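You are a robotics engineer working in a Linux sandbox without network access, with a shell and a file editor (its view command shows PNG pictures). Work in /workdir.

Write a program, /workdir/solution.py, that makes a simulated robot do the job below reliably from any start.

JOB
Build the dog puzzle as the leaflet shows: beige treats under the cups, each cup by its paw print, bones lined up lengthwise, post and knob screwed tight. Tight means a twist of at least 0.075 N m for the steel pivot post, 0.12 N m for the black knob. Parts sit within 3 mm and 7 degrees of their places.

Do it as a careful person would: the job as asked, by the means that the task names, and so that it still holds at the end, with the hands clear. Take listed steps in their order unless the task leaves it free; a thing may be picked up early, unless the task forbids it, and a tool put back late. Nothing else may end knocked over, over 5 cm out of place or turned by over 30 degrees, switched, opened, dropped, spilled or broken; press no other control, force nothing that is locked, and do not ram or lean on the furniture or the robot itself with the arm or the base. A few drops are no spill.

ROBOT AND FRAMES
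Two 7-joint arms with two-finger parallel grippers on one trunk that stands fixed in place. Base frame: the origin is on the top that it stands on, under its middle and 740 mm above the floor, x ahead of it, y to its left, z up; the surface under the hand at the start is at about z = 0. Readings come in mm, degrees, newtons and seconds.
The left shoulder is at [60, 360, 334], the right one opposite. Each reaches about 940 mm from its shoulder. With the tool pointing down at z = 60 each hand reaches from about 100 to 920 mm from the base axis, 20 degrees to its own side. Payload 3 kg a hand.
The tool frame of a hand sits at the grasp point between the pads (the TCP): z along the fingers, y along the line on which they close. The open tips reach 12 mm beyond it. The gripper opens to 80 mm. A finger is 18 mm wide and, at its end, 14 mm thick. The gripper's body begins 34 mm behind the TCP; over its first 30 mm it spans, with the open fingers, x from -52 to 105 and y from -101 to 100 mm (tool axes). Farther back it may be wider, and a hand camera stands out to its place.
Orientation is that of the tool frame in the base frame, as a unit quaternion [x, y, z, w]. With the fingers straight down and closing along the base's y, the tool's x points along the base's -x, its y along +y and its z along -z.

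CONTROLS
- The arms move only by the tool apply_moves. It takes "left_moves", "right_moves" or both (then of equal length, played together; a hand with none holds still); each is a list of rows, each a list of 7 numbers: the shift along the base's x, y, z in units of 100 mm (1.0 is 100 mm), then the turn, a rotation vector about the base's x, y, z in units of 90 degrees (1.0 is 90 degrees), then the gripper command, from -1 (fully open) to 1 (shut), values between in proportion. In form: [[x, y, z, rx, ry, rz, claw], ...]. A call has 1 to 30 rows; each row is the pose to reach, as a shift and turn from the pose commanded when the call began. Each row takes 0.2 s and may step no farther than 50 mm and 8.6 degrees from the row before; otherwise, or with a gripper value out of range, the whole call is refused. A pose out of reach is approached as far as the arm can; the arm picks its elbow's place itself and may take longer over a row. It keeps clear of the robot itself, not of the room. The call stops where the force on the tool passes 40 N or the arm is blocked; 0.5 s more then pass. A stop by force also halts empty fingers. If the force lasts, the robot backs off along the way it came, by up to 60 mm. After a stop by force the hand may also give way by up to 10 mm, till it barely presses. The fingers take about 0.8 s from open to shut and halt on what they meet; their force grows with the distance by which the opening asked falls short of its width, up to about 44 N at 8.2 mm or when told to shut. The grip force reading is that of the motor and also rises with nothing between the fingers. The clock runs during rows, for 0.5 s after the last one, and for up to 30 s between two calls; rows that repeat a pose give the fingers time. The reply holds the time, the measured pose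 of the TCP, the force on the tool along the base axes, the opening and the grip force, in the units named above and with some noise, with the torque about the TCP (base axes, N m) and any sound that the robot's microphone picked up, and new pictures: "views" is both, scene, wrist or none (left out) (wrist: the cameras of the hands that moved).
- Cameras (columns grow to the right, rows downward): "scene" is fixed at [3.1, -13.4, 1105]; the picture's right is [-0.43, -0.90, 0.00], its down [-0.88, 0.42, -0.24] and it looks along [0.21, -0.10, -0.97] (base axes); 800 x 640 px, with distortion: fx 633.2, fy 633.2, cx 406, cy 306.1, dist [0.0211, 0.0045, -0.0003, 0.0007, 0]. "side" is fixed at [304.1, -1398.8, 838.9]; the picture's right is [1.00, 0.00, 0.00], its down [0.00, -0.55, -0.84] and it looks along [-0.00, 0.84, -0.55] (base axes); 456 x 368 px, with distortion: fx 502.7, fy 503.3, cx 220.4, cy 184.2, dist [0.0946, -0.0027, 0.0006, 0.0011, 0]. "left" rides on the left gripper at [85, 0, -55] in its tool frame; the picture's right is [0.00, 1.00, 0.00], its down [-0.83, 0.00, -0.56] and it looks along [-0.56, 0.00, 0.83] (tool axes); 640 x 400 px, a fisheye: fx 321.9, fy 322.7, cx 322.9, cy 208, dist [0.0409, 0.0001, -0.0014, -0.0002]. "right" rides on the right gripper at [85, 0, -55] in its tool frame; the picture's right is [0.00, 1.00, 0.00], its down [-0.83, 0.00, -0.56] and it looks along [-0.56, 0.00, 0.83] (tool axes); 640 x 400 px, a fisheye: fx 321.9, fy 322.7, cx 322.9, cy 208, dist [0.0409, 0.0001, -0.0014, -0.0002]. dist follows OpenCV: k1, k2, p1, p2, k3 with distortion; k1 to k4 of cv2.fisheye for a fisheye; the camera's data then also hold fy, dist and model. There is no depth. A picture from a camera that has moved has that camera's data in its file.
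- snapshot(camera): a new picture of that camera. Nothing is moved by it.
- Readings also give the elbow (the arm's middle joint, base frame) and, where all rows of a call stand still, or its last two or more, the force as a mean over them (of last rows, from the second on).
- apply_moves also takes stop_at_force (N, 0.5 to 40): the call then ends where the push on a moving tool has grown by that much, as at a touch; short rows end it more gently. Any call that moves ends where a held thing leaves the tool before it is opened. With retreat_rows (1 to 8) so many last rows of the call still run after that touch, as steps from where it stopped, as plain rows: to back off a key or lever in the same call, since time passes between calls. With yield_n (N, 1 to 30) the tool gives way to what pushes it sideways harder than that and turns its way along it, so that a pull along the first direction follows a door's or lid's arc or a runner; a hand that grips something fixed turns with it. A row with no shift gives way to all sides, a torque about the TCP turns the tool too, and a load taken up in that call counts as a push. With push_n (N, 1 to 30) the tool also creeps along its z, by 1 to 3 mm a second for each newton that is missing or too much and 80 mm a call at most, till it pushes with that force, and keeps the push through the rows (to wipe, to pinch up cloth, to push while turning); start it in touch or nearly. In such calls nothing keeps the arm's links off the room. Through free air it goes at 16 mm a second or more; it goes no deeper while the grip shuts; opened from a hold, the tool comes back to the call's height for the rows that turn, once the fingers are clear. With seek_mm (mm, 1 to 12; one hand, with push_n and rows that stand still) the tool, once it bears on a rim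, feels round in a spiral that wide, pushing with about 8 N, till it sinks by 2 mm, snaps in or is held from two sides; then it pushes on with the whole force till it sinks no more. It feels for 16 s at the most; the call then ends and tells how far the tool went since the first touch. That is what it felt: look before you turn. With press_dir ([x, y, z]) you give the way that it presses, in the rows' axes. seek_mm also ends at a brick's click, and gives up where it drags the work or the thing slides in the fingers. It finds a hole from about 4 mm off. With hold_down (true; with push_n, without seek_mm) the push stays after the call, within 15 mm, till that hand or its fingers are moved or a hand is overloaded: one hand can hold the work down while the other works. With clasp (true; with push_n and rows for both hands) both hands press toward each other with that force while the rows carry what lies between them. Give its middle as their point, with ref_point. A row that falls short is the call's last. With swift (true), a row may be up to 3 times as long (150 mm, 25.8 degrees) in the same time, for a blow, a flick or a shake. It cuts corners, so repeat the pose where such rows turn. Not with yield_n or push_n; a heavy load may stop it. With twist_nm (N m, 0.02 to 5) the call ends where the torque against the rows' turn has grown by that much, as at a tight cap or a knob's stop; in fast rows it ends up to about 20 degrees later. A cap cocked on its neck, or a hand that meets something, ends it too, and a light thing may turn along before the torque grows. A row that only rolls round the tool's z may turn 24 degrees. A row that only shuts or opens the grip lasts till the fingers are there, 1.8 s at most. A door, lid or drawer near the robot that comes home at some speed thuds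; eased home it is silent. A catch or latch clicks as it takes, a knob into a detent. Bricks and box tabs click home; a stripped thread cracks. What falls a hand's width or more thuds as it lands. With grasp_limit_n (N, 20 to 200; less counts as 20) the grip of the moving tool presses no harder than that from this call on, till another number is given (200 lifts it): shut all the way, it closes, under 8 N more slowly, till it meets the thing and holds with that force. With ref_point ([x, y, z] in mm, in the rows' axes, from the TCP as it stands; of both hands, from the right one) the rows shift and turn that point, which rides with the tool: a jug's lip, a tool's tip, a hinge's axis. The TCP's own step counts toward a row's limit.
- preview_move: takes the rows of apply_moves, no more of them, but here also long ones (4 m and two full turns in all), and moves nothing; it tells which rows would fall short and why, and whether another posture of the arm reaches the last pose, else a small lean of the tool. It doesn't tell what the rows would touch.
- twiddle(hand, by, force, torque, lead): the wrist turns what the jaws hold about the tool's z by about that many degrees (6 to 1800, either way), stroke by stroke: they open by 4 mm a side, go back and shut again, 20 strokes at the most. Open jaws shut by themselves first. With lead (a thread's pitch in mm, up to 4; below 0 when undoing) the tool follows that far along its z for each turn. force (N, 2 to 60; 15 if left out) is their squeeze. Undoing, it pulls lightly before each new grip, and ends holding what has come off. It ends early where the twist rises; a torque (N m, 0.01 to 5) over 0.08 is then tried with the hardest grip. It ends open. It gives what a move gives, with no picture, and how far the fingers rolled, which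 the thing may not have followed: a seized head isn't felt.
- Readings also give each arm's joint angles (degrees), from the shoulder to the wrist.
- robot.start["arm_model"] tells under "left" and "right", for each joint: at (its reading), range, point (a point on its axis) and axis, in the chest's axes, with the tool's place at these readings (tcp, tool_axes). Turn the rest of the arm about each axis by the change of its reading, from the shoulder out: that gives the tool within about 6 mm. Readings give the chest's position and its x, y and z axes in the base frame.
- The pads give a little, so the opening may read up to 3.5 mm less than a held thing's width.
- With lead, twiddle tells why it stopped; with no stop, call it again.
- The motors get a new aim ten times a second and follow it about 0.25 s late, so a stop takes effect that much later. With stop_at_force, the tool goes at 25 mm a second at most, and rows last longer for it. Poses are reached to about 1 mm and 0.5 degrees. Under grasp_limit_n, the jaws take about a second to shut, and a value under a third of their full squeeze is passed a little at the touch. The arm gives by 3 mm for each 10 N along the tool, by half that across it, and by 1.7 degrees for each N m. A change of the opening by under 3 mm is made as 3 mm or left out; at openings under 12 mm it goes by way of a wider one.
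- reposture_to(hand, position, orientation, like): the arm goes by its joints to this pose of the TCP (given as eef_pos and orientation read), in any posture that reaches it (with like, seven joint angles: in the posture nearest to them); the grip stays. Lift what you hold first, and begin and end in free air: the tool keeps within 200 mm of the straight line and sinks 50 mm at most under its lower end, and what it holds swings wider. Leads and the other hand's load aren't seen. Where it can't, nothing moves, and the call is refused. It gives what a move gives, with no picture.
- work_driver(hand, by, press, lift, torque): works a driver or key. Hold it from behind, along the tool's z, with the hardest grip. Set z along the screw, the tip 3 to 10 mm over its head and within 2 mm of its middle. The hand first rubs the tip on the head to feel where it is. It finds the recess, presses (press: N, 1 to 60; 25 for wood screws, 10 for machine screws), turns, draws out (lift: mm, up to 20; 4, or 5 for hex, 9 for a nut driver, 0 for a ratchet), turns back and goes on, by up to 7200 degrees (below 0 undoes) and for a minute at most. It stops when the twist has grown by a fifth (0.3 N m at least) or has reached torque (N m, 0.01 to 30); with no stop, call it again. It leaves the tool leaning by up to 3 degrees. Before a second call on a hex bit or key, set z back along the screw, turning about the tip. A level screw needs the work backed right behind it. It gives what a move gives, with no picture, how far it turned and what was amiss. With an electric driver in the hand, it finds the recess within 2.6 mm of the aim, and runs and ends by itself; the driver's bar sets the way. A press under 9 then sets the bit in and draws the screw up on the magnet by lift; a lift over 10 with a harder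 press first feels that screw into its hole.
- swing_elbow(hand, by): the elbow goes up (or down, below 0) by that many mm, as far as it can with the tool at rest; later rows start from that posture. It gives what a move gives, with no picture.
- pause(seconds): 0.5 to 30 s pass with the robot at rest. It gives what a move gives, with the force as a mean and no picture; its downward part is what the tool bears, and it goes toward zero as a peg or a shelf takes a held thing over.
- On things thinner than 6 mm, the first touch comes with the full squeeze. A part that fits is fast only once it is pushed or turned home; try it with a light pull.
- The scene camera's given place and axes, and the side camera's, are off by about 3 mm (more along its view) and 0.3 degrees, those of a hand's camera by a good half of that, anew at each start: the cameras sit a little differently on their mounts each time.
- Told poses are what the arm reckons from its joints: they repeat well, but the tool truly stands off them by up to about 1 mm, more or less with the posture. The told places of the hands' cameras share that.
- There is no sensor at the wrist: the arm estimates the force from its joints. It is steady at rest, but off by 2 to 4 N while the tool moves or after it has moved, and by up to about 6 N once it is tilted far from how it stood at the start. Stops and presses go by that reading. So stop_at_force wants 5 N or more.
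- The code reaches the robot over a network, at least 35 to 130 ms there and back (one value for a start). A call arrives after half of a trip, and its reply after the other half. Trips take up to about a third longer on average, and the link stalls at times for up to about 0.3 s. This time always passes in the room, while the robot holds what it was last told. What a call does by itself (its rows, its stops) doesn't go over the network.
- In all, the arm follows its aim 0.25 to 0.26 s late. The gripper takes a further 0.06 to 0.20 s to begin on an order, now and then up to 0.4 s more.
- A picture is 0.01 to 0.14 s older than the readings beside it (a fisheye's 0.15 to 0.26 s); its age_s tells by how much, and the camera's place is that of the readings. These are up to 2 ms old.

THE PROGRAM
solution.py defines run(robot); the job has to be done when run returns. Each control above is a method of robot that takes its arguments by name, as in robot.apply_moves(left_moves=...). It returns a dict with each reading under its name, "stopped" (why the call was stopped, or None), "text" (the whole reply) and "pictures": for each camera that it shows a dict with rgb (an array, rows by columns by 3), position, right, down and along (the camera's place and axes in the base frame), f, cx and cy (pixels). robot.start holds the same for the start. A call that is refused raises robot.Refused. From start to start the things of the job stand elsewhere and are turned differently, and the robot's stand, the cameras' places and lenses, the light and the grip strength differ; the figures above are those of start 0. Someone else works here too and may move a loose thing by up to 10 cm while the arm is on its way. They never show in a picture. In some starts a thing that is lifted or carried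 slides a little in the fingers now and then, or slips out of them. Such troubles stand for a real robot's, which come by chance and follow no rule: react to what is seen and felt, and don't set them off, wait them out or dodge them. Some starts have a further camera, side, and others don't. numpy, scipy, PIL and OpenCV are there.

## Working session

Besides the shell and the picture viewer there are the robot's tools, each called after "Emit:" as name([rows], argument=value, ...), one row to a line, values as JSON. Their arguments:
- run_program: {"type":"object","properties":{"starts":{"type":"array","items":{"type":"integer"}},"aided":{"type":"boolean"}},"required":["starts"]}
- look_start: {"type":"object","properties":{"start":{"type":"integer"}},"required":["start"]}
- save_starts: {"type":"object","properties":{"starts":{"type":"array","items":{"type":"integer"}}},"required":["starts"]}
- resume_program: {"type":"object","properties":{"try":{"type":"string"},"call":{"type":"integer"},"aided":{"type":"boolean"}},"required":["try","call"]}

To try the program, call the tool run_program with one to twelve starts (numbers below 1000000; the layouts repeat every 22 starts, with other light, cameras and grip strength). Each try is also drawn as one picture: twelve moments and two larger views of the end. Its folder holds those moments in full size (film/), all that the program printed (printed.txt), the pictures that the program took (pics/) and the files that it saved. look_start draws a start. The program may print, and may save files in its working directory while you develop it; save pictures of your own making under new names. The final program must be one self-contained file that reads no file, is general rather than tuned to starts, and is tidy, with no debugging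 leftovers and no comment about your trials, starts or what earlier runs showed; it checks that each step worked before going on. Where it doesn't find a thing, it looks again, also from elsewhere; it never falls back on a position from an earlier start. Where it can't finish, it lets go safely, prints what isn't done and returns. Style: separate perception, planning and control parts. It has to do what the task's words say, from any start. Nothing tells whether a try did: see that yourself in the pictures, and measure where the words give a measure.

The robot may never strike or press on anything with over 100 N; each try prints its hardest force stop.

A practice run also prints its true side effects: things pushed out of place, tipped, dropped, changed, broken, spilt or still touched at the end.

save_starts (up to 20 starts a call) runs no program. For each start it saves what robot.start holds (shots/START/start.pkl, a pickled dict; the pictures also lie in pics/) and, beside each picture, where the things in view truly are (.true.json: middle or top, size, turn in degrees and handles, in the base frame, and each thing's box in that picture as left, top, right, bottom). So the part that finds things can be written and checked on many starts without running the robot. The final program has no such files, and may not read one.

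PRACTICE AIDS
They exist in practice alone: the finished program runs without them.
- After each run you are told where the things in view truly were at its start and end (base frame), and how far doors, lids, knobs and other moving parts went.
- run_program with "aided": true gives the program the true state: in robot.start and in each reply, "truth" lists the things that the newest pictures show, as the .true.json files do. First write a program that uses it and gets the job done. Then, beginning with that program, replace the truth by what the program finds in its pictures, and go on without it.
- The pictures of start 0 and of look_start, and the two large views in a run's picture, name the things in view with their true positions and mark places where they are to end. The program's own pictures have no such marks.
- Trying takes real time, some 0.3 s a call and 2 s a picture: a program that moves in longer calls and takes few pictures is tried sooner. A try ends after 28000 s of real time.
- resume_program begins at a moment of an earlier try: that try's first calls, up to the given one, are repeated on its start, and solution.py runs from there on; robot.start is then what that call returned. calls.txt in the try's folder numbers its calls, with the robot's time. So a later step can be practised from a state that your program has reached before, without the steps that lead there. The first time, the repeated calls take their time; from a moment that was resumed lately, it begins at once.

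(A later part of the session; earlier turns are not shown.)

```bash
cd /workdir; cat src/d_plan.py
```

```text
PITCHES = (0, -8, 8, -16, 16, -24, 24, -31, 29, -38, -45)
FULL_OPENING = 80.0
HOVER = 75.0            # of the hand over its work, when it looks
CLUTTER = 40.0          # a travelling hand keeps clear of this height everywhere, for loose parts may have been moved
PAST_TABLE = np.array([(0, -40), (15, 80)])     # how far the arms may go past the table's edges, where the walls are
AWKWARD = 100.0         # the cost of a posture with the wrist turned over, which is the last resort
PARKED = {"left": tool_pose((400, 330, 600)), "right": tool_pose((400, -330, 600))}


class Obstacles:
    """What a hand and its arm must keep clear of while the other arm is parked."""

    def __init__(self, world, arms, ignoring=()):
        parts = [part for part in world.parts() if not any(
            part.kind is other.kind and apart(part.pose, other.pose) < 15 for other in ignoring)]
        self.shoulders = shoulders = [arm.kinematics.shoulder for arm in arms]
        things = np.vstack([world.leaflet, *(part.skin for part in parts)])
        self.points = np.vstack([robot_stand(shoulders), things])
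        tall, (middles, radii) = things[things[:, 2] > 70][::7], stand_balls(shoulders)
        self.fixed = np.vstack([tall, middles]), np.r_[np.full(len(tall), 10), radii]
        self.parked = {arm: other.kinematics.balls(other.parked_posture) for arm, other in zip(arms, arms[::-1])}
        self.walls = world.table + PAST_TABLE

    def from_walls(self, points):
        return np.minimum(points[..., :2] - self.walls[0], self.walls[1] - points[..., :2]).min(-1)

    def room(self, tools, opening, load=None, station=None, floor=0.0):
        """The least gap round the hand, and round a load (a part, placed in tool axes), at each of these poses.

        At a station, what lies lower than the finger tips doesn't count against the fingers,
        and what stands on its axis (the post, under a part that goes over it) not at all.
        """
        boxes, points = hand_boxes(opening), self.points
        if station is not None:
            points = points[length(points[:, :2] - origin(station.pose)[:2]) > 8]
        spread = np.vstack([corners(box) * (1, side, 1) for box in boxes[0 if station is None else 2:] for side in (1, -1)])
        if load is not None:
            spread = np.vstack([spread, load.skin])
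        gaps = []
        for tool in tools:
            near = points[abs(points - carry(tool, (0, 0, -60))).max(1) < 170]
            gap = box_gaps(carry(inverse(tool), near), boxes)
            if station is not None:
                gap[near[:, 2] < tool[2, 3] - tip_drop(pitch_of(tool)) - 0.5, :2] = np.inf
            if load is not None:
                gap = np.c_[gap, box_gaps(carry(inverse(tool @ load.pose), near), load.kind.shape.box[None])]
            outer = carry(tool, spread)
            gaps.append(min(gap.min(initial=60), outer[:, 2].min() - floor, self.from_walls(outer).min()))
        return np.array(gaps)

    def arm_room(self, arm, postures):
        """For each posture, the least gap between the arm and the other arm or the room."""
        middles, radii = arm.kinematics.balls(postures)
        lower = Kinematics.LOWER_ARM
        gaps = [(np.minimum(self.from_walls(middles), middles[..., 2] - 45) - radii)[:, lower].min(1)]
        for link, (others, other_radii) in ((lower, self.fixed), (slice(None), self.parked[arm])):
            distances = length(middles[:, link, None] - np.expand_dims(others, -3))
            gaps.append((distances - radii[link, None] - other_radii).min((1, 2)))
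        return np.min(gaps, 0)


def shortage(value, wanted, least):
    """A cost that grows from 0 at the wanted value to 10 at the least one, and forbids what is below."""
    return np.where(value < least, np.inf, 10 * np.clip((wanted - value) / (wanted - least), 0, 1) ** 2)


@dataclass(frozen=True)
class Grip:
    """How the hand takes a part.  The closing fingers bring it to their middle and square it up."""
    width: float            # between the pads
    pitch: float
    offset: float = 0.0     # of the TCP from the part's middle, along the pads
    side: float = 0.0       # and across them
    skew: float = 0.0
    tip: float = 0.0        # the change of pitch on the way, which stands a toppled part up
    higher: float = 0.0     # than the finger tips usually are on this part
    wall: bool = False      # whether it holds only the wall of a bone's pocket, with one finger inside

    @property
    def closed(self):
        return self if self.wall else Grip(self.width, self.pitch + self.tip, 0 if self.tip else self.offset, higher=self.higher)

    @property
    def cost(self):
        if self.wall:
            return 50
        askew = abs(self.side) + abs(wrapped(self.skew, 90)) + abs(wrapped(self.skew, 180)) / 9 + self.higher
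        return min(abs(self.offset), 6) + askew / 2 + bool(self.tip) * abs(90 - abs(self.tip))

    def settled(self, kind, hold):
        """Where a part ends up between the pads once they have closed on it and squared it up."""
        if self.wall:
            return hold
        axis, across = unit(hold[:3, 2] * (1, 0, 1)), (0, 1, 0)
        middle = carry(hold, (kind.tip_height + 12) * UP) * (1, 0, 1)
        pose = frame(middle - (kind.tip_height + 12) * axis)
        pose[:3, :3] = np.stack([np.cross(across, axis), across, axis], 1)
        return pose @ upright((0, 0, 0), 90 * np.round(yaw_of(inverse(pose) @ hold) / 90))


def toppled_grips(kind):
    """The grips that stand a toppled part up, and those that shift it as it lies: by its flanks, a cup's rim, or any way across."""
    shape, width = kind.shape, kind.grip_width
    turns = [*itertools.product((29, 16, 0), (-45, -50, -55, -65)), *itertools.product((-45, -31), (26, 38))]
    grips = [Grip(width, start, shape.handle, skew=180 * (end > start), tip=end - start)
             for start, end in turns if body_drop(end) < shape.held_at + 3]
    for pitch, side, way in itertools.product((0, -16, 16, -31, 29, -45), (0, -4, 4), (0, 1)):
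        grips.append(Grip(width, pitch, shape.handle, side, 180 * way))
        for along, tips in ((8, 14), (2, BOARD_TOP + 2)) if shape.solid is CUP else ():
            rim = carry(shape.inner, along * UP)[0]
            grips.append(Grip(2 * CUP.radius, pitch, rim, side, 180 * way, higher=tips - kind.tip_height))
    skews = np.arange(0, shape.period, 22.5) if shape.solid is not CUP else ()
    for skew, along, pitch in itertools.product(skews, (0, -6.5, 6.5), (0, -20, 20)):
        turn = upright((0, 0, 0), skew)
        across = shape.outline @ turn[:2, 1]
        grips.append(Grip(np.ptp(across), pitch, *carry(turn, (along, across.min() + np.ptp(across) / 2, 0))[:2], skew))
    return grips


def wall_grips():
    """The grips on the wall of a bone's pocket, for a bone that has no room at its sides."""
    grips = []
    for (bearing, width), pitch, way in itertools.product(WALL_WIDTHS.items(), (*PITCHES[:-2], 18), (-1, 1)):
        place = carry(upright((*POCKETS[1], 0), bearing), (WALL_INSIDE + width / 2, -way * pitch / 10, 0))
        grips.append(Grip(width, pitch, *place[:2], bearing + 90 * way, wall=True))
    return grips


def pressing_grips(kind):
    """Ways to hold the shut fingers just over a part's top."""
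    shape = kind.shape
    top = shape.skin[shape.skin[:, 2] > shape.height - 1].mean(0)
    places, skews = top[:2] + np.vstack([(0, 0), circle(6, 4)]), np.arange(0, shape.period or 1, 30)
    return [Grip(0, pitch, *place, skew, higher=shape.height + 4 - kind.tip_height)
            for pitch, place, skew in itertools.product((0, -16, 16), places, skews)]


def list_grips(kind, rough=False):
    """The grips for a kind of part.  Rough ones will do where it is only shifted on the table."""
    width = kind.grip_width
    if kind.standing:
        return toppled_grips(kind) if rough else []
    grips = [Grip(width, pitch) for pitch in PITCHES]
    if kind.shape.period and rough:
        grips += [Grip(LOBE_WIDTH, pitch, offset) for pitch in (*PITCHES, -52, -59) for offset in (-LOBE, LOBE)]
        grips += [Grip(width, pitch, skew=skew) for pitch in PITCHES for skew in (-22, 22)]
        grips += wall_grips() if kind.shape is TREAT_BONE else []
    elif not kind.shape.period and kind is not POST:
        side = (FULL_OPENING - 2 * kind.shape.radius) / 2 - 3.5
        grips += [Grip(width, pitch, offset, way * side) for pitch in (13, 20, 25, 29) for offset, way in ((-6, 0), (-9, -1), (-9, 1))]
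    return grips


@dataclass
class Stance:
    """A pose of the tool at its work, and the arm's posture over it."""
    cost: float
    tool: np.ndarray
    posture: np.ndarray


@dataclass
class Station:
    """Where a part is to be taken or set down, told by the part's pose there."""
    kind: Kind
    pose: np.ndarray
    gap: float = 7.0        # between the part and each open finger

    def opening(self, grip):
        wide = not grip.wall and not self.kind.standing and (grip.side or grip.skew)
        return grip.width and (FULL_OPENING if wide else grip.width + 2 * self.gap)

    def tools(self, grip):
        """The poses in which the tool can hold the part here."""
        yaws = np.arange(0, 360, self.kind.shape.period or (5 if grip.offset else 15))
        aside = np.exp(1j * np.radians(yaws)) * complex(grip.offset, grip.side)
        tips = WALL_TIP_HEIGHT if grip.wall else self.kind.tip_height + grip.higher
        height = max(tips + tip_drop(grip.pitch), body_drop(grip.pitch) + 6)
        places = lifted(np.c_[aside.real, aside.imag], height)
        return self.pose @ tool_poses(places, yaws + grip.skew, grip.pitch)

    def stances(self, arm, grip, obstacles):
        """The stances that the arm can take here with this grip, the cheapest first."""
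        tools, kinematics = self.tools(grip), arm.kinematics
        load = carry(inverse(tools[0]) @ self.pose, self.kind.shape.skin)
        if box_gaps(load, hand_boxes(self.opening(grip))[0 if grip.skew and not grip.wall else 2:]).min() < 3:
            return []
        cramps = 2 * shortage(obstacles.room(tools, self.opening(grip), station=self), 15, 2.5)
        tools, cramps = tools[cramps < np.inf], cramps[cramps < np.inf]
        if not len(tools):
            return []
        near_base = min(length(origin(self.pose)[:2] - shoulder[:2]) for shoulder in obstacles.shoulders) < 330
        branches = BRANCHES if near_base else BRANCHES[:1]
        goals = np.tile(tools, (len(branches), 1, 1))
        low = kinematics.solve(goals, np.repeat(branches, len(tools), 0))
        high = kinematics.follow(low, raised(goals, HOVER))
        costs = np.tile(cramps, len(branches)) + abs(low[:, 2]) / 14 + (abs(high[:, 4]) > 110) * AWKWARD + shortage(np.minimum(
            kinematics.leeway(low, goals), kinematics.leeway(high, raised(goals, HOVER))), 15, 3)
        open_ = costs < np.inf
        if open_.any():
            costs[open_] += shortage(np.minimum(*(obstacles.arm_room(arm, part[open_]) for part in (low, high))), 25, 2)
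        best = costs.reshape(len(branches), -1).argmin(0) * len(tools) + np.arange(len(tools))
        return sorted((Stance(costs[k], goals[k], high[k]) for k in best if costs[k] < np.inf), key=lambda stance: stance.cost)


@dataclass
class Transfer:
    """A way for one arm to bring a part from one station to another."""
    cost: float
    arm: "Arm"
    grip: Grip
    pick: Stance
    place: Stance


def list_transfers(arms, source, target, obstacles, grips):
    """Yields the transfers between two stations that reach and obstacles allow, the cheapest first."""
    lean_cost = 0.8 if source.kind in (POST, KNOB) else 0.25
    choices = [(lean_cost * abs(grip.pitch) + grip.cost + 2 * arm.parked, arm, grip)
               for arm in arms for grip in grips]
    waiting = []
    for base, arm, grip in sorted(choices, key=lambda choice: choice[0]):
        while waiting and waiting[0].cost <= base:
            yield waiting.pop(0)
        picks = source.stances(arm, grip, obstacles)
        places = target.stances(arm, grip.closed, obstacles) if picks else []
        for pick in picks if places else []:
            ends = [Transfer(base + pick.cost + place.cost + travel_cost(arm.joints, pick.posture, place.posture),
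                             arm, grip, pick, place) for place in places]
            waiting += sorted(ends, key=lambda transfer: transfer.cost)[::3 if len(ends) > 4 else 1][:3]
        waiting.sort(key=lambda transfer: transfer.cost)
    yield from waiting


def travel_cost(*postures):
    return abs(np.diff(postures, axis=0)).max(1).sum() / 80


def screwing_cost(posture):
    """Screwing wants the last joint in the middle of its range, and the elbow neither folded up nor swung aside."""
    return abs(posture[6] + 45) / 12 + max(posture[3] - 155, 0) * 1.5 + abs(posture[2]) / 10


def retreats(arm, posture, shoulders):
    """Postures on the way from this one up and into the open: (the distance gone, the postures passed)."""
    kinematics = arm.kinematics
    tool = kinematics.chain(posture[None])[0][0]
    from_base = min(((origin(tool) - shoulder) * (1, 1, 0) for shoulder in shoulders), key=length)
    to_middle = np.array([380, np.clip(tool[1, 3], -150, 150), tool[2, 3]]) - origin(tool)
    way_out = unit(from_base if length(from_base) < 280 else to_middle)
    yield 0, []
    for rise, pull in ((50, 0), (40, 70), (110, 0), (100, 130), (60, 200), (200, 100)):
        goal = shifted(tool, rise * UP + pull * way_out)[None]
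        via = kinematics.follow(posture[None], goal, 12)
        if kinematics.leeway(via, goal)[0] > 1:
            yield rise + pull, [via[0]]
    for back, unfold in ((5, 12), (12, 25), (0, 35), (25, 15)):
        via = posture - (0, back, 0, unfold, 0, 0, 0)
        if via[3] > 40:
            yield 30 + length(origin(kinematics.chain(via[None])[0][0]) - origin(tool)), [via]


def plan_route(arm, start, goal, obstacles, opening, load=None, detour=0):
    """Postures to pass, each along a straight line in the joints, from one posture to another.  None if no way is clear.

    With a detour, the way leaves and nears its ends from at least that far off.
    """
    def gaps(postures):
        tools = arm.kinematics.chain(postures)[0]
        return np.c_[obstacles.room(tools, opening, load, floor=CLUTTER), obstacles.arm_room(arm, postures)]

    def clear(one, other):
        key = one.tobytes(), other.tobytes()
        if key not in known:
            postures = np.linspace(one, other, 3 + int(length((other - one) * (1, 1, 1, 1, 0.5, 0.5, 0.25)) / 2.5))
            nearness = np.stack([np.exp(-abs(postures - end).max(1, keepdims=True) / 40) for end in (start, goal)])
            wanted = np.maximum(usual - (nearness * lacks[:, None]).max(0), np.minimum(at_ends.min(0), 4) - 2)
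            known[key] = all((gaps(postures[k::4]) > wanted[k::4]).all() for k in range(3, -1, -1) if k < len(postures))
        return known[key]

    known, usual, at_ends = {}, np.array([25, 8]), gaps(np.array([start, goal]))
    lacks = np.maximum(usual + 3 - at_ends, 0) * 1.3
    detours = itertools.product(*([way for way in retreats(arm, end, obstacles.shoulders) if way[0] >= detour] for end in (start, goal)))
    for (_, outward), (_, inward) in sorted(detours, key=lambda pair: pair[0][0] + pair[1][0]):
        route = [start, *outward, *inward, goal]
        if all(clear(one, other) for one, other in zip(route, route[1:])):
            return route[1:]
    return None


def gentle_legs(kinematics, start, end):
    """A straight move of the joints, cut into legs on which the tool neither strays nor sags much."""
    places = origin(kinematics.chain(np.linspace(start, end, 9))[0])
    stray = length(places - np.linspace(places[0], places[-1], 9)).max()
    if stray < 110 and min(places[0, 2], places[-1, 2]) - places[:, 2].min() < 25:
        return [end]
    middle = (start + end) / 2
    return gentle_legs(kinematics, start, middle) + gentle_legs(kinematics, middle, end)


@dataclass
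class Errand:
    """The next thing to do: take this part to this station."""
    part: Part
    transfer: Transfer
    station: Station
    staging: bool = False       # whether it is only set down there, to be taken anew
    quarry: Part = None         # a treat at that station, to be slid out from there under the cup that is taken
    path: list = None           # the cup's poses for that
    dragging: bool = False      # whether the part is only drawn over the table, under the shut fingers


def scoops(place, outward):
    """Ways for a cup to get over a treat beside an arm's base: the cup's poses, and the side to which it can slide on.

    Where the rim has no room behind the treat, the cup comes in askew and its low side draws the treat off the base.
    """
    yield [upright(place + out * outward + z * UP) for out, z in ((12, 24), (6.5, 20), (6.5, 2.5))], outward
    for along in (np.cross(UP, outward), np.cross(outward, UP)):
        yield [frame(place + out * outward + ahead * along + z * UP, 20 * np.cross(along, UP))
               for out, ahead, z in ((22, -14, 30), (14, -14, 24), (14, -14, 14), (14, 14, 13), (14, 14, 10))], along


def passable(arm, stance, tools, opening, obstacles):
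    """Whether a hand can go from its stance through these poses nearby."""
    postures = arm.kinematics.follow(np.tile(stance.posture, (len(tools), 1)), tools)
    return arm.kinematics.leeway(postures, tools).min() > 4 and obstacles.room(tools, opening).min() > 2.5


def escapes(part, obstacles):
    """Level shifts that bring a part into more room, the best first.  A toppled part goes lengthwise, so as not to roll."""
    def gap(shift):
        return -shape.depth(near[:, :2] - shift).max(initial=-40)

    shape, near = part.kind.shape, carry(inverse(part.pose), obstacles.points)
    near = near[(near[:, 2] > 1) & (near[:, 2] < shape.height + 5) & (length(near) < shape.radius + 90)]
    shifts = [shift for shift in circle(45, 24) if (abs(shift[1]) < 25 or not part.kind.standing)
              and min(gap(share * shift) for share in np.linspace(0.15, 1, 6)) > min(gap(0), 2) - 1]
    return [part.pose[:3, :2] @ shift for shift in sorted(shifts, key=gap, reverse=True)]


class Planner:
    """Chooses which part is taken next, by which arm, and how."""

    def __init__(self, world, arms):
        self.world, self.arms = world, arms
        self.failed = []        # the arms and tool poses that have been tried in vain

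    def obstacles(self, *ignoring):
        return Obstacles(self.world, self.arms, ignoring)

    def from_bases(self, pose):
        """The level offset of a pose from the nearer arm's base."""
        return min(((origin(pose) - arm.kinematics.shoulder) * (1, 1, 0) for arm in self.arms), key=length)

    def way_out(self, part):
        """The level shift that frees a part from under the overhang of an arm's base, so that it can be lifted."""
        offsets = [self.from_bases(frame(point)) for point in carry(part.pose, lifted(part.kind.shape.outline, 0))]
        nearest = min(offsets, key=length)
        return unit(nearest) * max(0, OVERHANG - length(nearest))

    @staticmethod
    def among(tried, arm, tool):
        return any(owner is arm and max(map(length, motion(other, tool))) < 9 for owner, other in tried)

    def workable(self, source, target, grips, budget, ignoring=(), patience=30, suits=bool):
        """The best transfer within a budget that suits, has clear ways and hasn't failed before, or None."""
        with_part, without_part, tried = self.obstacles(), self.obstacles(source, *ignoring), list(self.failed)
        for transfer in list_transfers(self.arms, source, target, without_part, grips):
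            arm, pick, place = transfer.arm, transfer.pick, transfer.place
            if transfer.cost > budget:
                break
            if self.among(tried, arm, pick.tool) or self.among(tried, arm, place.tool) or not suits(transfer):
                continue
            load = Part(source.kind, transfer.grip.settled(source.kind, inverse(pick.tool) @ source.pose))
            if not plan_route(arm, arm.joints, pick.posture, with_part, max(arm.width, source.opening(transfer.grip))):
                tried.append((arm, pick.tool))
            elif plan_route(arm, pick.posture, place.posture, without_part, transfer.grip.width, load):
                return transfer
            patience -= 1
            if not patience:
                break
        return None

    def errand(self, parts, target):
        """The way to get one of these parts to the target or, failing that, to where it is easier to take."""
        parts = sorted(parts, key=lambda part: (-min(230, length(self.from_bases(part.pose))), apart(part.pose, target.pose)))
        ways = [*itertools.product((AWKWARD, np.inf), (self.direct, self.raked, self.staged)), (np.inf, self.dragged)]
        for (budget, way), part in itertools.product(ways, parts):
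            errand = way(part, target, budget)
            if errand:
                return errand
        raise Unreachable(f"no arm can take the {target.kind.name} where it lies")

    def direct(self, part, target, budget):
        transfer = self.workable(Station(part.kind, part.pose), target, list_grips(part.kind), budget)
        return transfer and Errand(part, transfer, target)

    def handy(self, kind, pose, target, obstacles):
        """Whether a part that lay here could well be brought to the target."""
        transfers = list_transfers(self.arms, Station(kind, pose), target, obstacles, list_grips(kind)[:len(PITCHES)])
        return any(transfer.cost < 40 for transfer in itertools.islice(transfers, 1))

    def staged(self, part, target, budget):
        """Set the part down on the way, for another grip or the other arm."""
        source, obstacles = Station(part.kind, part.pose), self.obstacles(part)
        grips = [grip for grip in list_grips(part.kind, True)
                 if any(stance.cost < budget for arm in self.arms for stance in source.stances(arm, grip, obstacles))]
        righting = [grip for grip in grips if grip.tip]
        for kind, usable in ((target.kind, righting), (part.kind, [grip for grip in grips if not grip.tip])):
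            for station in self.free_stations(Part(kind, part.pose), obstacles)[:60:3] if usable and kind is not POST else []:
                if self.handy(target.kind, station.pose, target, obstacles):
                    transfer = self.workable(source, station, usable, budget, patience=5)
                    if transfer:
                        return Errand(part, transfer, station, staging=True)
        return None

    def free_stations(self, part, obstacles):
        """Free places on the table where one arm can set a part down for either arm to take up, the handiest first."""
        shape, board = part.kind.shape, self.world.board.pose
        spots = lattice(np.arange(170, 520, 25), board[1, 3] + np.arange(-550, 451, 25))
        low = obstacles.points[obstacles.points[:, 2] < 110, :2]
        stations = []
        for spot, yaw in itertools.product(spots, (0, 45, 90, 135) if shape.period else (0,)):
            pose = upright((*spot, 0), yaw)
            outline = carry(pose, lifted(np.vstack([shape.outline[::6], (0, 0)]), 0))[:, :2]
            gap = length(low[abs(low - spot).max(1) < shape.radius + 45, None] - outline).min(initial=45)
            if gap > 22:
                strain = sum(((length(spot - arm.kinematics.shoulder[:2]) - 520) / 120) ** 2 for arm in self.arms)
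                stations.append((strain + (45 - gap) / 5 + apart(pose, part.pose) / 300, Station(part.kind, pose, 5.0)))
        return [station for _, station in sorted(stations, key=lambda pair: pair[0])]

    def raked(self, part, target, budget):
        """Slide a treat out of a nook under a cup, which the hand can hold from higher up and farther off."""
        cups = [cup for kind in CUPS for cup in self.world.best(kind) if cup.kind is kind and part.kind.shape is TREAT]
        cups.sort(key=lambda cup: -min(300, length(self.from_bases(cup.pose))))
        grips = [Grip(CUPS[0].grip_width, pitch, offset) for pitch in (0, 16, 24, 30, 36) for offset in (0, -7)]
        obstacles = self.obstacles(part)

        def clear_path(transfer):
            for path in paths:
                tools = np.array(stepped(path[0], [*path, raised(path[-1], HOVER)], 12, 90)) @ inverse(path[0]) @ transfer.place.tool
                if passable(transfer.arm, transfer.place, tools, transfer.grip.width, obstacles):
                    return path
            return None

        for way, side in scoops(origin(part.pose), unit(self.from_bases(part.pose))) if cups else []:
            paths = self.slides(way, side, obstacles)
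            for cup in cups if paths else []:
                station = Station(cup.kind, way[0], 0.0)
                transfer = self.workable(Station(cup.kind, cup.pose), station, grips, budget, [part], 10, clear_path)
                if transfer:
                    return Errand(cup, transfer, station, quarry=part, path=clear_path(transfer))
        return None

    def slides(self, way, side, obstacles):
        """The paths on which a cup can slide on from the end of a way into the open, the best first."""
        low, found = obstacles.points[obstacles.points[:, 2] < 25, :2], []
        for slide in np.vstack([lifted(circle(reach, 18), 0) for reach in (30, 45, 60, 90, 130)]):
            path = [*way, shifted(way[-1], slide)]
            gaps = length(low[:, None] - origin(np.array(stepped(way[0], path, 8, 90)))[:, :2]).min(0) - CUP.radius
            before, after = (length(self.from_bases(pose)) for pose in path[-2:])
            if gaps.min() > 2 and unit(slide) @ side > -0.2 and after - before > 0.4 * length(slide):
                found.append((max(200 - after, 0) + max(25 - gaps[-1], 0) + length(slide) / 5, path))
        return [path for _, path in sorted(found, key=lambda pair: pair[0])]

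    def dragged(self, part, target, budget):
        """Draw a part that leaves the fingers no room at its sides out into the open, by pressing on its top."""
        source, obstacles = Station(part.kind, part.pose), self.obstacles(part)
        choices = [(stance.cost + grip.cost + abs(grip.pitch), arm, grip, stance) for arm in self.arms
                   for grip in pressing_grips(part.kind) for stance in source.stances(arm, grip, obstacles)
                   if stance.cost < budget and target.kind is not POST and not self.among(self.failed, arm, stance.tool)]
        choices.sort(key=lambda choice: choice[0])
        for shift, (cost, arm, grip, pick) in itertools.product(escapes(part, obstacles)[:6], choices[:25]):
            end = shifted(pick.tool, shift)
            if (passable(arm, pick, np.array(stepped(pick.tool, [end, raised(end, HOVER)], 12, 90)), 0, obstacles)
                    and plan_route(arm, arm.joints, pick.posture, self.obstacles(), arm.width)):
                return Errand(part, Transfer(cost, arm, grip, pick, pick), Station(part.kind, shifted(part.pose, shift)), dragging=True)
        return None

    def stance(self, arms, station, grip, load=None, extra=lambda stance: 0):
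        """The best arm and stance at a station that there is a way to."""
        obstacles = self.obstacles(station)
        choices = [(stance.cost + extra(stance) + 2 * arm.parked + travel_cost(arm.joints, stance.posture), arm, stance)
                   for arm in arms for stance in station.stances(arm, grip, obstacles) if not self.among(self.failed, arm, stance.tool)]
        for _, arm, stance in sorted(choices, key=lambda choice: choice[0])[:12]:
            if plan_route(arm, arm.joints, stance.posture, obstacles, arm.width, load):
                return arm, stance
        raise Setback(f"no hand can get to the place of the {station.kind.name}")

    def lookouts(self, spot, height):
        """Yields arms and stances for looking down at a spot on the table from this height, the handiest first."""
        found, obstacles = [], self.obstacles()
        for arm, (aside, pitch) in itertools.product(self.arms, ((0, -15), (110, 0))):
            yaws = np.arange(0, 360, 30.0)
            tools = tool_poses(lifted(spot + circle(aside, len(yaws)), height), yaws, pitch)
            postures = arm.kinematics.solve(tools)
            costs = (shortage(arm.kinematics.leeway(postures, tools), 20, 8) + shortage(obstacles.arm_room(arm, postures), 40, 12)
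                     + shortage(obstacles.room(tools, FULL_OPENING), 50, 25) + aside / 30 + 4 * arm.parked)
            found += [(arm, Stance(cost + travel_cost(arm.joints, posture), tool, posture))
                      for cost, tool, posture in zip(costs, tools, postures) if cost < np.inf]
        for arm, stance in sorted(found, key=lambda pair: pair[1].cost)[:5]:
            if plan_route(arm, arm.joints, stance.posture, obstacles, arm.width):
                yield arm, stance
```

```bash
cd /workdir; cat src/f_job.py
```

```text
# =============================================================================
# The job
# =============================================================================

POST_SHAFT = Turned([(6, 28.3), *POST.shape.profile[3:]])       # what shows of it above its block
TREAT_TOP = Turned(TREAT.profile[-2:])                          # what shows of it in its seat
LOWEST_OVER_POST = POST_TOP - 44        # for the finger tips, before the palm comes near the post
SURVEY_PLACES = np.array([[(400, 230, 420), (400, -230, 420)], [(530, 310, 400), (530, -300, 400)]], float)
ATTEMPTS = 6


@dataclass
class Seat:
    """A place in the puzzle.  Its heights are those of the part's foot over the table."""
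    kind: Kind
    base: Kind          # the board, or the bone with the pocket
    spot: tuple         # in the base's axes
    entry: float        # where the part could first touch something
    release: float      # where it is let go
    rest: float         # where it comes to lie
    torque: float = 0.0

    def pose(self, z, base_pose):
        top = self.base.shape.height
        return upright(carry(base_pose, (*self.spot, top)) + (z - base_pose[2, 3] - top) * UP, yaw_of(base_pose))


def leaflet_steps(cups):
    """The seats in the leaflet's order."""
    def over_post(kind, rest):
        return Seat(kind, BOARD, (0, 0), POST_TOP, max(rest, LOWEST_OVER_POST - kind.tip_height), rest)

    def pockets(bone, top):
        return [Seat(BROWN, bone, pocket, top, top + 2.3 - BROWN.tip_height, top - 16) for pocket in POCKETS]

    return [*(Seat(BEIGE, BOARD, well, BOARD_TOP, BOARD_TOP + 1.5 - BEIGE.tip_height, 14.5) for well in WELLS),
            *(Seat(cup, BOARD, well, BOARD_TOP, 23, 23) for well, cup in zip(WELLS, cups)),
            Seat(POST, BOARD, (0, 0), BOARD_TOP, 21.8, 18.1, torque=0.14),
            over_post(SPACER, 30.5),
            over_post(ORANGE, 45), *pockets(ORANGE, 65),
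            over_post(TEAL, 66), *pockets(TEAL, 86),
            over_post(WHITE, 87.5),
            over_post(COLLAR, 102),
            Seat(KNOB, BOARD, (0, 0), POST_TOP, 125.5, 118.2, torque=0.2)]


@dataclass
class Load:
    """A part in a hand, with its pose in the tool's axes and the place where it can be put aside."""
    kind: Kind
    arm: Arm
    grip: Grip
    hold: np.ndarray
    aside: Station

    @property
    def part(self):
        return Part(self.kind, self.hold)

    def tool_for(self, pose):
        """The tool's pose that brings the part to this pose, with the hand headed as it is now."""
        turn = heading(self.arm.aim) - heading(pose @ inverse(self.hold))
        return pose @ upright((0, 0, 0), 180 * np.round(turn / 180) if self.kind.shape.period else turn) @ inverse(self.hold)


class Builder:
    """Finds the parts and fits them, one after the other."""

    def __init__(self, robot):
        self.body = Body(robot)
        self.arms = self.body.arms
        self.world = self.planner = self.cups = self.load = self.setback = None
        self.searches = 0

    # --- Looking over the table ----------------------------------------------

    def look_from(self, places, pitch=-34):
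        """Both hands' views from these places high over the table, where the cameras point straight down."""
        stopped = self.body.play({arm: arm.way([tool_pose(place, 0, pitch)]) for arm, place in zip(self.arms, places)}, True)
        if stopped:
            raise Setback(f"the arms were stopped: {stopped}")
        return [arm.last_view() for arm in self.arms]

    def survey(self, attempt):
        """Find the board, its paw prints and the loose parts."""
        self.body.play({arm: arm.way([shifted(arm.aim, (-20, 0, max(0, 420 - arm.aim[2, 3])))]) for arm in self.arms})
        aside = lifted(circle(40 * bool(attempt), ATTEMPTS), 0)[attempt]
        views = [view for places in SURVEY_PLACES for view in self.look_from(places + aside)]
        boards = [part for view in views for part in sight(view, BOARD)]
        if not boards:
            raise Setback("the board isn't in sight")
        board = max(boards, key=lambda part: part.score).pose
        self.world = World(board, *find_surroundings(views, board))
        self.planner = Planner(self.world, self.arms)
        for arm in self.arms:
            arm.swing([arm.parked_posture], PARKED[arm.side])
        close_views = []
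        for k, arm in enumerate(self.arms):
            close_views += self.calibrate_camera(arm)
            for view in views[k::2]:
                view.remount(arm.mount)
        self.cups = read_paws(close_views, self.world.board.pose)
        for view in views:
            self.world.observe(view)

    def calibrate_camera(self, arm):
        """Look at the board with the wrist at three turns; that tells how the camera truly sits."""
        shoulder = arm.kinematics.shoulder[:2]
        outward = origin(self.world.board.pose)[:2] - shoulder
        place = shoulder + unit(outward) * np.clip(length(outward), 350, 700)
        bearing = np.degrees(np.arctan2(outward[1], outward[0])) + (45 if arm.side == "right" else -45)
        views = []
        for turn in (-110, 0, 110):
            self.travel(arm, tool_pose((*place, 230), bearing + turn))
            views.append(arm.look())
        fit = calibrate(views, self.world.board.pose)
        note("calib", arm.side, views[0].mount, fit.support, origin(fit.pose), yaw_of(fit.pose))
        if fit.support < 0.6:
            raise Setback("the board isn't where it seemed to be")
        arm.mount = views[0].mount
        self.world.move(self.world.board, fit.pose)
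        return views

    def past_load(self, view):
        return view.without([carry(self.load.arm.pose, self.load.part.skin)] if self.load else [])

    def look_at(self, spot, height):
        """A view of a spot on the table in a list, which is empty if no arm can get over it."""
        for arm, stance in self.planner.lookouts(spot, height):
            self.travel(arm, stance.tool, stance.posture)
            return [self.past_load(arm.look())]
        return []

    def locate(self, view, base):
        """Measure the board, or a bone on it, in a close view."""
        others = [part.skin for part in self.world.parts() if part is not base and part.skin[:, 2].max() > base.skin[:, 2].max()]
        view, shape = view.without(others), PRINTED_BOARD if base.kind is BOARD else base.kind.shape
        fit = measure_base(view, shape, base.pose)
        note("base", base.kind.name, origin(fit.pose) - origin(base.pose), yaw_of(fit.pose) - yaw_of(base.pose), fit.support, fit.shown)
        if fit.support < 0.5:
            raise Displaced(f"the {base.kind.name} isn't where it was")
        self.world.move(base, fit.pose)
        return fit.pose

    def find_board(self):
        """Look for the board from high above, with an empty hand."""
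        if self.load:
            self.put_aside()
        board = self.world.board
        for view in self.look_at(origin(board.pose)[:2], 320):
            for seen in sight(view, BOARD)[:1]:
                turn = 180 * np.round((yaw_of(board.pose) - yaw_of(seen.pose)) / 180)
                self.world.move(board, seen.pose @ upright((0, 0, 0), turn))
                self.locate(view, board)
            self.world.observe(view, around(board.pose, 350))

    def search(self, enough=lambda: False):
        """Look over the table, from where the hand is outward, and each time from slightly different places."""
        hand = origin(min((arm.pose for arm in self.arms), key=lambda pose: pose[2, 3]))[:2]
        self.searches += 1
        spots = lattice((170, 400, 600), self.world.board.pose[1, 3] + np.arange(-500, 501, 250)) + circle(50, 3)[self.searches % 3]
        for spot in [hand, *sorted(spots, key=lambda spot: length(spot - hand))]:
            for view in self.look_at(spot, 240):
                self.world.observe(view, around(frame((*spot, 0)), 300))
            note("search", spot, bool(enough()))
            if enough():
                return

    def find(self, kind):
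        """The loose parts of a kind.  If none is known, the table is searched."""
        if not self.world.best(kind):
            self.world.miss(kind)
            self.search(lambda: self.world.best(kind))
        if not self.world.best(kind):
            raise Setback(f"no {kind.name} is in sight")
        return self.world.best(kind)

    # --- Getting about -------------------------------------------------------

    def travel(self, arm, goal, posture=None, ignoring=()):
        """Bring a hand to a pose, with the other arm parked.  Where the robot declines a way, a wider one is tried."""
        for other in self.arms:
            if other is not arm and not other.parked and goal is not PARKED[arm.side]:
                self.park(other)
        posture = arm.kinematics.solve(goal[None])[0] if posture is None else posture
        load = self.load.part if self.load and self.load.arm is arm else None
        for detour in (0, 50, 110, 200):
            route = plan_route(arm, arm.joints, posture, self.planner.obstacles(*ignoring), arm.width, load, detour)
            if route is None:
                break
            with contextlib.suppress(Declined):
                return arm.swing(route, goal)
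        raise Setback(f"the {arm.side} arm has no clear way")

    def hover(self, arm, stance):
        """Bring a hand over its stance.  A stance that it can't get to isn't planned again."""
        try:
            self.travel(arm, raised(stance.tool, HOVER), stance.posture)
        except Setback as setback:
            self.planner.failed += [(arm, stance.tool)] * (not isinstance(setback, Dropped))
            raise

    def descend(self, arm, goal, via, look=False):
        """Bring a hovering hand down to a pose, where nothing should be in the way."""
        if arm.feel(via, goal, step=5, force=9, look=look):
            self.planner.failed.append((arm, goal))
            raise Setback(f"the {arm.side} hand was held up on its way down")

    def park(self, arm):
        self.travel(arm, PARKED[arm.side], arm.parked_posture)

    # --- Taking a part -------------------------------------------------------

    def approach(self, target):
        """Bring a hand over the next part to take, till a close look finds it where it was expected."""
        for _ in range(10):
            errand = self.planner.errand(self.find(target.kind), target)
            expected, arm, pick = errand.part, errand.transfer.arm, errand.transfer.pick
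            note("plan", expected.kind.name, origin(expected.pose), arm.side, errand.transfer.cost, heading(pick.tool), errand.transfer.grip, pick.posture, heading(errand.transfer.place.tool), "direct" if errand.station is target else origin(errand.station.pose))
            self.hover(arm, pick)
            arm.opening = Station(expected.kind, expected.pose).opening(errand.transfer.grip)
            view = arm.look()
            part = self.world.look_for(view, expected)
            if part is None or part.kind is not expected.kind:
                continue
            grasp = self.regrasp(pick.tool, expected.pose, part)
            note("seen", origin(part.pose), part.score, apart(part.pose, expected.pose), part is expected)
            shift, turn = map(length, motion(grasp, pick.tool))
            if shift > 10 or turn > 25 or self.planner.obstacles(part).room([grasp], arm.opening, station=part)[0] < 2:
                continue
            if arm.can_reach(grasp):
                errand.part, pick.tool = part, grasp
                return errand, view
            self.planner.failed.append((arm, grasp))
        raise Setback(f"the {target.kind.name} doesn't stay put")

    @staticmethod
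    def regrasp(grasp, old_pose, part):
        """The same grasp on the part where it is now."""
        turn = wrapped(yaw_of(part.pose) - yaw_of(old_pose), part.kind.shape.period) if part.kind.shape.period else 0
        return upright(origin(part.pose), turn) @ shifted(grasp, -origin(old_pose))

    def take(self, errand, view):
        """Grip the part under the hand and lift it."""
        part, arm, grip, grasp = errand.part, errand.transfer.arm, errand.transfer.grip, errand.transfer.pick.tool
        kind, shape = part.kind, POST_SHAFT if part.kind is POST else part.kind.shape
        self.descend(arm, grasp, raised(grasp, kind.shape.height - kind.tip_height + 20), look=True)
        close = arm.last_view().without([other.skin for other in self.world.parts() if apart(other.pose, part.pose) > 15])
        pose = align([view, close], shape, part.pose, (3, 3, 0.7, 0, 0, 3 if shape.period else 0)).pose
        last = check_fit([close], shape, pose)
        note("bottom", origin(pose), last.support, last.shown, carry(inverse(arm.pose), origin(pose)))
        if last.support < (0.2 if kind.standing else 0.35) and last.shown > 0.3:
            self.planner.failed.append((arm, grasp))
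            raise Setback(f"the {kind.name} isn't between the fingers")
        hold = grip.settled(kind, inverse(arm.pose) @ pose)
        arm.grasp(grip.width, kind.brittle)
        note("grip", arm.width, arm.reading("finger_force"))
        if not arm.holds(grip.width - 5, grip.width + (4 if grip.wall else 2)):
            self.planner.failed.append((arm, grasp))
            raise Setback(f"the fingers missed the {kind.name}")
        self.world.take(part)
        out = self.planner.way_out(part)
        aside = errand.station if errand.staging else Station(kind, shifted(part.pose, out), 5.0)
        self.load = Load(kind, arm, grip.closed, hold, aside)
        if out.any():
            arm.feel(raised(arm.aim, 2), shifted(arm.aim, out + 2 * UP), step=4, force=12)
        arm.go(raised(arm.aim, 30), step=10)
        view = arm.go(raised(arm.aim, HOVER - 30), step=25, look=bool(shape.period))
        if view:
            self.check_load(view)

    def drag(self, errand):
        """Press the shut fingers on the part under them, and draw it to its station."""
        part, arm, tool = errand.part, errand.transfer.arm, errand.transfer.pick.tool
        self.descend(arm, raised(tool, 3), raised(tool, 20))
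        self.planner.failed.append((arm, tool))
        if arm.feel(raised(arm.aim, -8 - 0.3 * part.kind.shape.height), force=9):
            pressing = raised(arm.aim, -2)
            arm.feel(pressing, shifted(pressing, origin(errand.station.pose) - origin(part.pose)), step=4, force=18)
            note("drag", origin(arm.pose) - origin(pressing), pressing[2, 3] - tool[2, 3], arm.reading("wrist_force"))
            part.pose = shifted(part.pose, (origin(arm.pose) - origin(pressing)) * (1, 1, 0))
        self.world.look_for(arm.go(raised(arm.aim, HOVER), step=15, look=True), part)

    def check_load(self, view):
        """See whether the load is still between the fingers, and how it is held now."""
        load = self.load
        arm, kind = load.arm, load.kind
        if not arm.holds(0.7 * load.grip.width - 5):
            raise Dropped(f"the {kind.name} is no longer between the fingers")
        fit = measure_held(view, kind, arm.pose, load.hold)
        note("held", *motion(np.eye(4), inverse(arm.pose @ load.hold) @ fit.pose), fit.support, fit.shown, arm.width)
        if fit.support > 0.4:
            load.hold = inverse(arm.pose) @ fit.pose

    # --- Setting a part down -------------------------------------------------

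    def bring(self, station, stance=None):
        """Carry the load over a station and see how it is held now.  Returns the view from there."""
        arm, grip = self.load.arm, self.load.grip
        self.hover(arm, stance or self.planner.stance([arm], station, grip, self.load.part)[1])
        view = arm.look()
        self.check_load(view)
        return self.past_load(view)

    def reach_for(self, pose):
        """The tool's pose that brings the load to this pose, if the hand can get there from where it hovers."""
        arm, kind, tool = self.load.arm, self.load.kind, self.load.tool_for(pose)
        if length(motion(arm.aim, tool)[1]) > 8 + 10 * bool(kind.shape.period):
            raise Setback(f"the {kind.name} hangs askew")
        if not arm.can_reach(tool):
            self.planner.failed.append((arm, tool))
            raise Setback(f"the place for the {kind.name} is out of reach from here")
        return tool

    def lower(self, bottom, depth, by_touch):
        """Lower the hand to a pose.  Over the last part of that way, the depth, its load may be caught; it then feels for the way in."""
        arm, leeway = self.load.arm, np.clip(depth / 2, 3.5, 8)
        self.descend(arm, raised(bottom, depth + 9), raised(bottom, depth + 22))
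        for _ in range(4):
            arm.feel(raised(arm.aim, bottom[2, 3] - arm.pose[2, 3] - 3 * by_touch))
            left = arm.pose[2, 3] - bottom[2, 3]
            note("lower", bool(self.body.readings["stopped"]), left, origin(arm.pose) - origin(bottom), arm.reading("wrist_force"))
            if left < leeway or not depth:
                return
            if arm.seek(4, 8):
                leeway = 11
            note("seek", origin(arm.pose) - origin(bottom))
        raise Setback(f"the {self.load.kind.name} doesn't go in")

    def let_go(self, arm):
        """Open the fingers, lift the hand clear and look."""
        self.load = None
        arm.set_fingers(arm.width + 11)
        arm.go(raised(arm.aim, 30), step=12)
        return arm.go(raised(arm.aim, HOVER - 30), step=25, look=True)

    def put_aside(self):
        """Stand the load on the table, or the post in its block."""
        load = self.load
        arm, pose = load.arm, load.aside.pose
        self.bring(load.aside)
        if load.kind is POST:
            self.lower(load.tool_for(pose), BLOCK.shape.height - POST_IN_BLOCK, True)
        else:
            skin = carry(arm.aim, load.part.skin)
            self.lower(shifted(arm.aim, origin(pose) - skin.min(0) - np.ptp(skin, axis=0) * (0.5, 0.5, 0)), 0, True)
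        part = Part(load.aside.kind, pose)
        self.world.put_back(part)
        self.world.look_for(self.let_go(arm), part)

    def rake(self, errand):
        """Put the cup in the hand over a treat, and slide both out into the open."""
        arm, expected = self.load.arm, errand.quarry
        self.world.forget(expected)
        try:
            view = self.bring(errand.station, errand.transfer.place)
        finally:
            self.world.put_back(expected)
        treat = self.world.look_for(view, expected)
        if treat in (None, expected) or apart(treat.pose, expected.pose) > 6:
            return
        path = [shifted(pose, origin(treat.pose) - origin(expected.pose)) for pose in errand.path]
        first, above, *tools = np.array(path) @ inverse(path[0]) @ self.reach_for(path[0])
        note("rake", origin(treat.pose), treat.score, origin(first), origin(tools[-1]), tilt_of(path[0]))
        if not all(arm.can_reach(tool) for tool in tools):
            self.planner.failed.append((arm, first))
            raise Setback(f"the cup can't get over the {treat.kind.name} from here")
        self.descend(arm, above, first)
        arm.feel(tools[0])
        if arm.pose[2, 3] - tools[0][2, 3] > 5:
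            raise Setback(f"the cup doesn't go over the {treat.kind.name}")
        arm.feel(*tools[1:], step=4, force=12)
        end = origin(arm.pose @ self.load.hold)
        treat.pose = upright((end - 8 * unit(end - origin(path[-2]))) * (1, 1, 0))
        self.world.look_for(self.past_load(arm.go(raised(arm.aim, HOVER), step=15, look=True)), treat)

    def screw(self, arm, seat):
        """Screw the part that stands started in its thread down tight, with an upright hand.  Returns that hand's arm."""
        kind, board = seat.kind, self.world.board
        station, grip = Station(kind, seat.pose(seat.release, board.pose)), Grip(kind.grip_width, 0)
        held_high = arm.aim[2, 3] - station.tools(grip)[0, 2, 3] > 9
        if not self.load or held_high or abs(pitch_of(arm.aim)) > 4 or screwing_cost(arm.joints) > 12:
            if self.load:
                self.let_go(arm)
            arm, stance = self.planner.stance(self.arms, station, grip, extra=lambda stance: screwing_cost(stance.posture))
            self.hover(arm, stance)
            arm.opening = station.opening(grip)
            self.locate(arm.look(), board)
            tool = tool_pose((*origin(board.pose)[:2], stance.tool[2, 3]), heading(stance.tool))
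            self.descend(arm, tool, raised(tool, kind.shape.height - kind.tip_height + 20))
        else:
            self.load = None
            arm.set_fingers(kind.grip_width + 8)
            arm.go(tool_pose((*origin(board.pose)[:2], arm.aim[2, 3]), heading(arm.aim)), step=5)
        to_go = 360 * (seat.release - seat.rest) / THREAD_PITCH
        for _ in range(10):
            tight, turned = arm.twiddle(720, seat.torque)
            note("twiddle", tight, turned, self.body.readings["stopped"], origin(arm.pose), heading(arm.pose), arm.joints)
            to_go -= turned
            if tight and (to_go < 90 or turned < 30):       # an early stop counts only if it stays put
                return arm
        raise Setback(f"the {kind.name} doesn't come tight")

    def seated(self, seat, part, view):
        """Whether a view shows a part in its seat."""
        base, shape = self.world.built(seat.base), {TREAT: TREAT_TOP, POST.shape: POST_SHAFT}.get(seat.kind.shape, seat.kind.shape)
        pose = seat.pose(seat.rest, self.locate(view, base))
        fit = align([view], shape, pose, (2, 2, 2, 0, 0, 4 if shape.period else 0))
        note("rest", seat.kind.name, origin(fit.pose) - origin(pose), yaw_of(fit.pose) - yaw_of(pose), fit.support, fit.shown)
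        if fit.support < 0.3 or apart(fit.pose, pose) > 5:
            return False
        self.world.move(part, fit.pose)
        return True

    # --- The leaflet's steps -------------------------------------------------

    def target(self, seat):
        return Station(seat.kind, seat.pose(seat.release, self.world.built(seat.base).pose), 4.0)

    def fetch(self, seat):
        """Get a part for a seat into a hand that can bring it there."""
        for _ in range(6):
            if self.load:
                self.put_aside()
            errand, view = self.approach(self.target(seat))
            if errand.dragging:
                self.drag(errand)
                continue
            self.take(errand, view)
            if errand.quarry:
                self.rake(errand)
            elif not errand.staging:
                return
        raise Setback(f"the {seat.kind.name} can't be brought to its place")

    def put_in(self, seat, regrip):
        """Bring a part into its seat.  Returns the arm, which still holds it."""
        kind = seat.kind
        if regrip or not self.load or self.load.kind is not kind:
            self.fetch(seat)
        base_pose = self.locate(self.bring(self.target(seat)), self.world.built(seat.base))
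        bottom = self.reach_for(seat.pose(seat.release, base_pose))
        by_touch = seat.release <= seat.rest or seat.torque > 0
        if not by_touch:        # the finger tips must stop short of what is under them, however deep the part hangs
            bottom[2, 3] = seat.release + kind.tip_height + tip_drop(pitch_of(bottom))
        self.lower(bottom, seat.entry - seat.release, by_touch)
        return self.load.arm

    def recover(self, setback):
        """After a setback, lift the working hand clear and see how things lie now."""
        for arm in self.arms:
            if self.world and not arm.parked:
                if not self.load:
                    arm.set_fingers(min(max(arm.width + 10, arm.opening), FULL_OPENING))
                rises = np.linspace(np.clip(200 - arm.aim[2, 3], 0, 120), 0, 7)
                rise = next((rise for rise in rises if arm.leeway_at(raised(arm.aim, rise)) > 2), 0)
                self.body.play({arm: arm.way([raised(arm.aim, rise)], 20)})
                self.world.observe(self.past_load(arm.look()), around(arm.pose, 250))
        if isinstance(setback, Displaced):
            self.find_board()
        if isinstance(setback, Unreachable):
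            self.planner.failed.clear()
            self.world.doubt(self.world.loose)
            self.search()

    @contextlib.contextmanager
    def watching(self):
        """Report a setback, and note whether it has cost the load."""
        try:
            yield
        except Setback as setback:
            print(setback)
            self.setback = setback
            if isinstance(setback, Dropped) and self.load:
                self.world.miss(self.load.aside.kind)
                self.load = None

    def persist(self, step):
        """Do a step, which is told the number of the attempt, and try it again after a setback."""
        for attempt in range(ATTEMPTS):
            with self.watching():
                return step(attempt)
            with self.watching():
                self.recover(self.setback)
        raise Setback("too many setbacks")

    def confirm(self, seat, part, arm):
        """Let a part go and tell whether it lies in its seat.  If a doubt is left, it is looked at from above."""
        with contextlib.suppress(Setback):
            if self.seated(seat, part, self.let_go(arm)):
                return True
        return self.persist(lambda attempt: any(
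            self.seated(seat, part, view) for height in (170, 110) for view in self.look_at(origin(part.pose)[:2], seat.rest + height)))

    def fit(self, seat):
        """Do one step of the leaflet, and do it again if the part isn't in its seat afterwards."""
        for _ in range(3):
            arm = self.persist(lambda attempt: self.put_in(seat, attempt % 3 == 2))
            part = Part(seat.kind, seat.pose(seat.rest, self.world.built(seat.base).pose))
            self.world.fitted.append(part)
            if seat.torque:
                arm = self.persist(lambda attempt: self.screw(arm, seat))
            if self.confirm(seat, part, arm):
                return
            print(f"the {seat.kind.name} isn't in its seat")
            self.world.fitted.remove(part)
            self.world.miss(seat.kind)
        raise Setback(f"the {seat.kind.name} doesn't stay in its seat")

    def withdraw(self):
        """Put down what is held, if need be on whatever is under it, and bring both hands clear."""
        with contextlib.suppress(Setback):
            self.persist(lambda attempt: self.load and self.put_aside())
        with contextlib.suppress(Setback):
            if self.load:
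                arm = self.load.arm
                arm.feel(raised(arm.aim, -arm.aim[2, 3]))
                self.let_go(arm)
        for arm in sorted(self.arms, key=lambda arm: arm.parked):
            with contextlib.suppress(Setback):
                self.persist(lambda attempt: self.world and self.park(arm))

    def build(self):
        seats = leaflet_steps(CUPS)
        try:
            self.persist(self.survey)
            seats = leaflet_steps(self.cups)
            while seats:
                self.fit(seats[0])
                seats.pop(0)
        except Setback:
            print("Not done:", ", ".join(seat.kind.name for seat in seats))
        self.withdraw()


def run(robot):
    Builder(robot).build()
```

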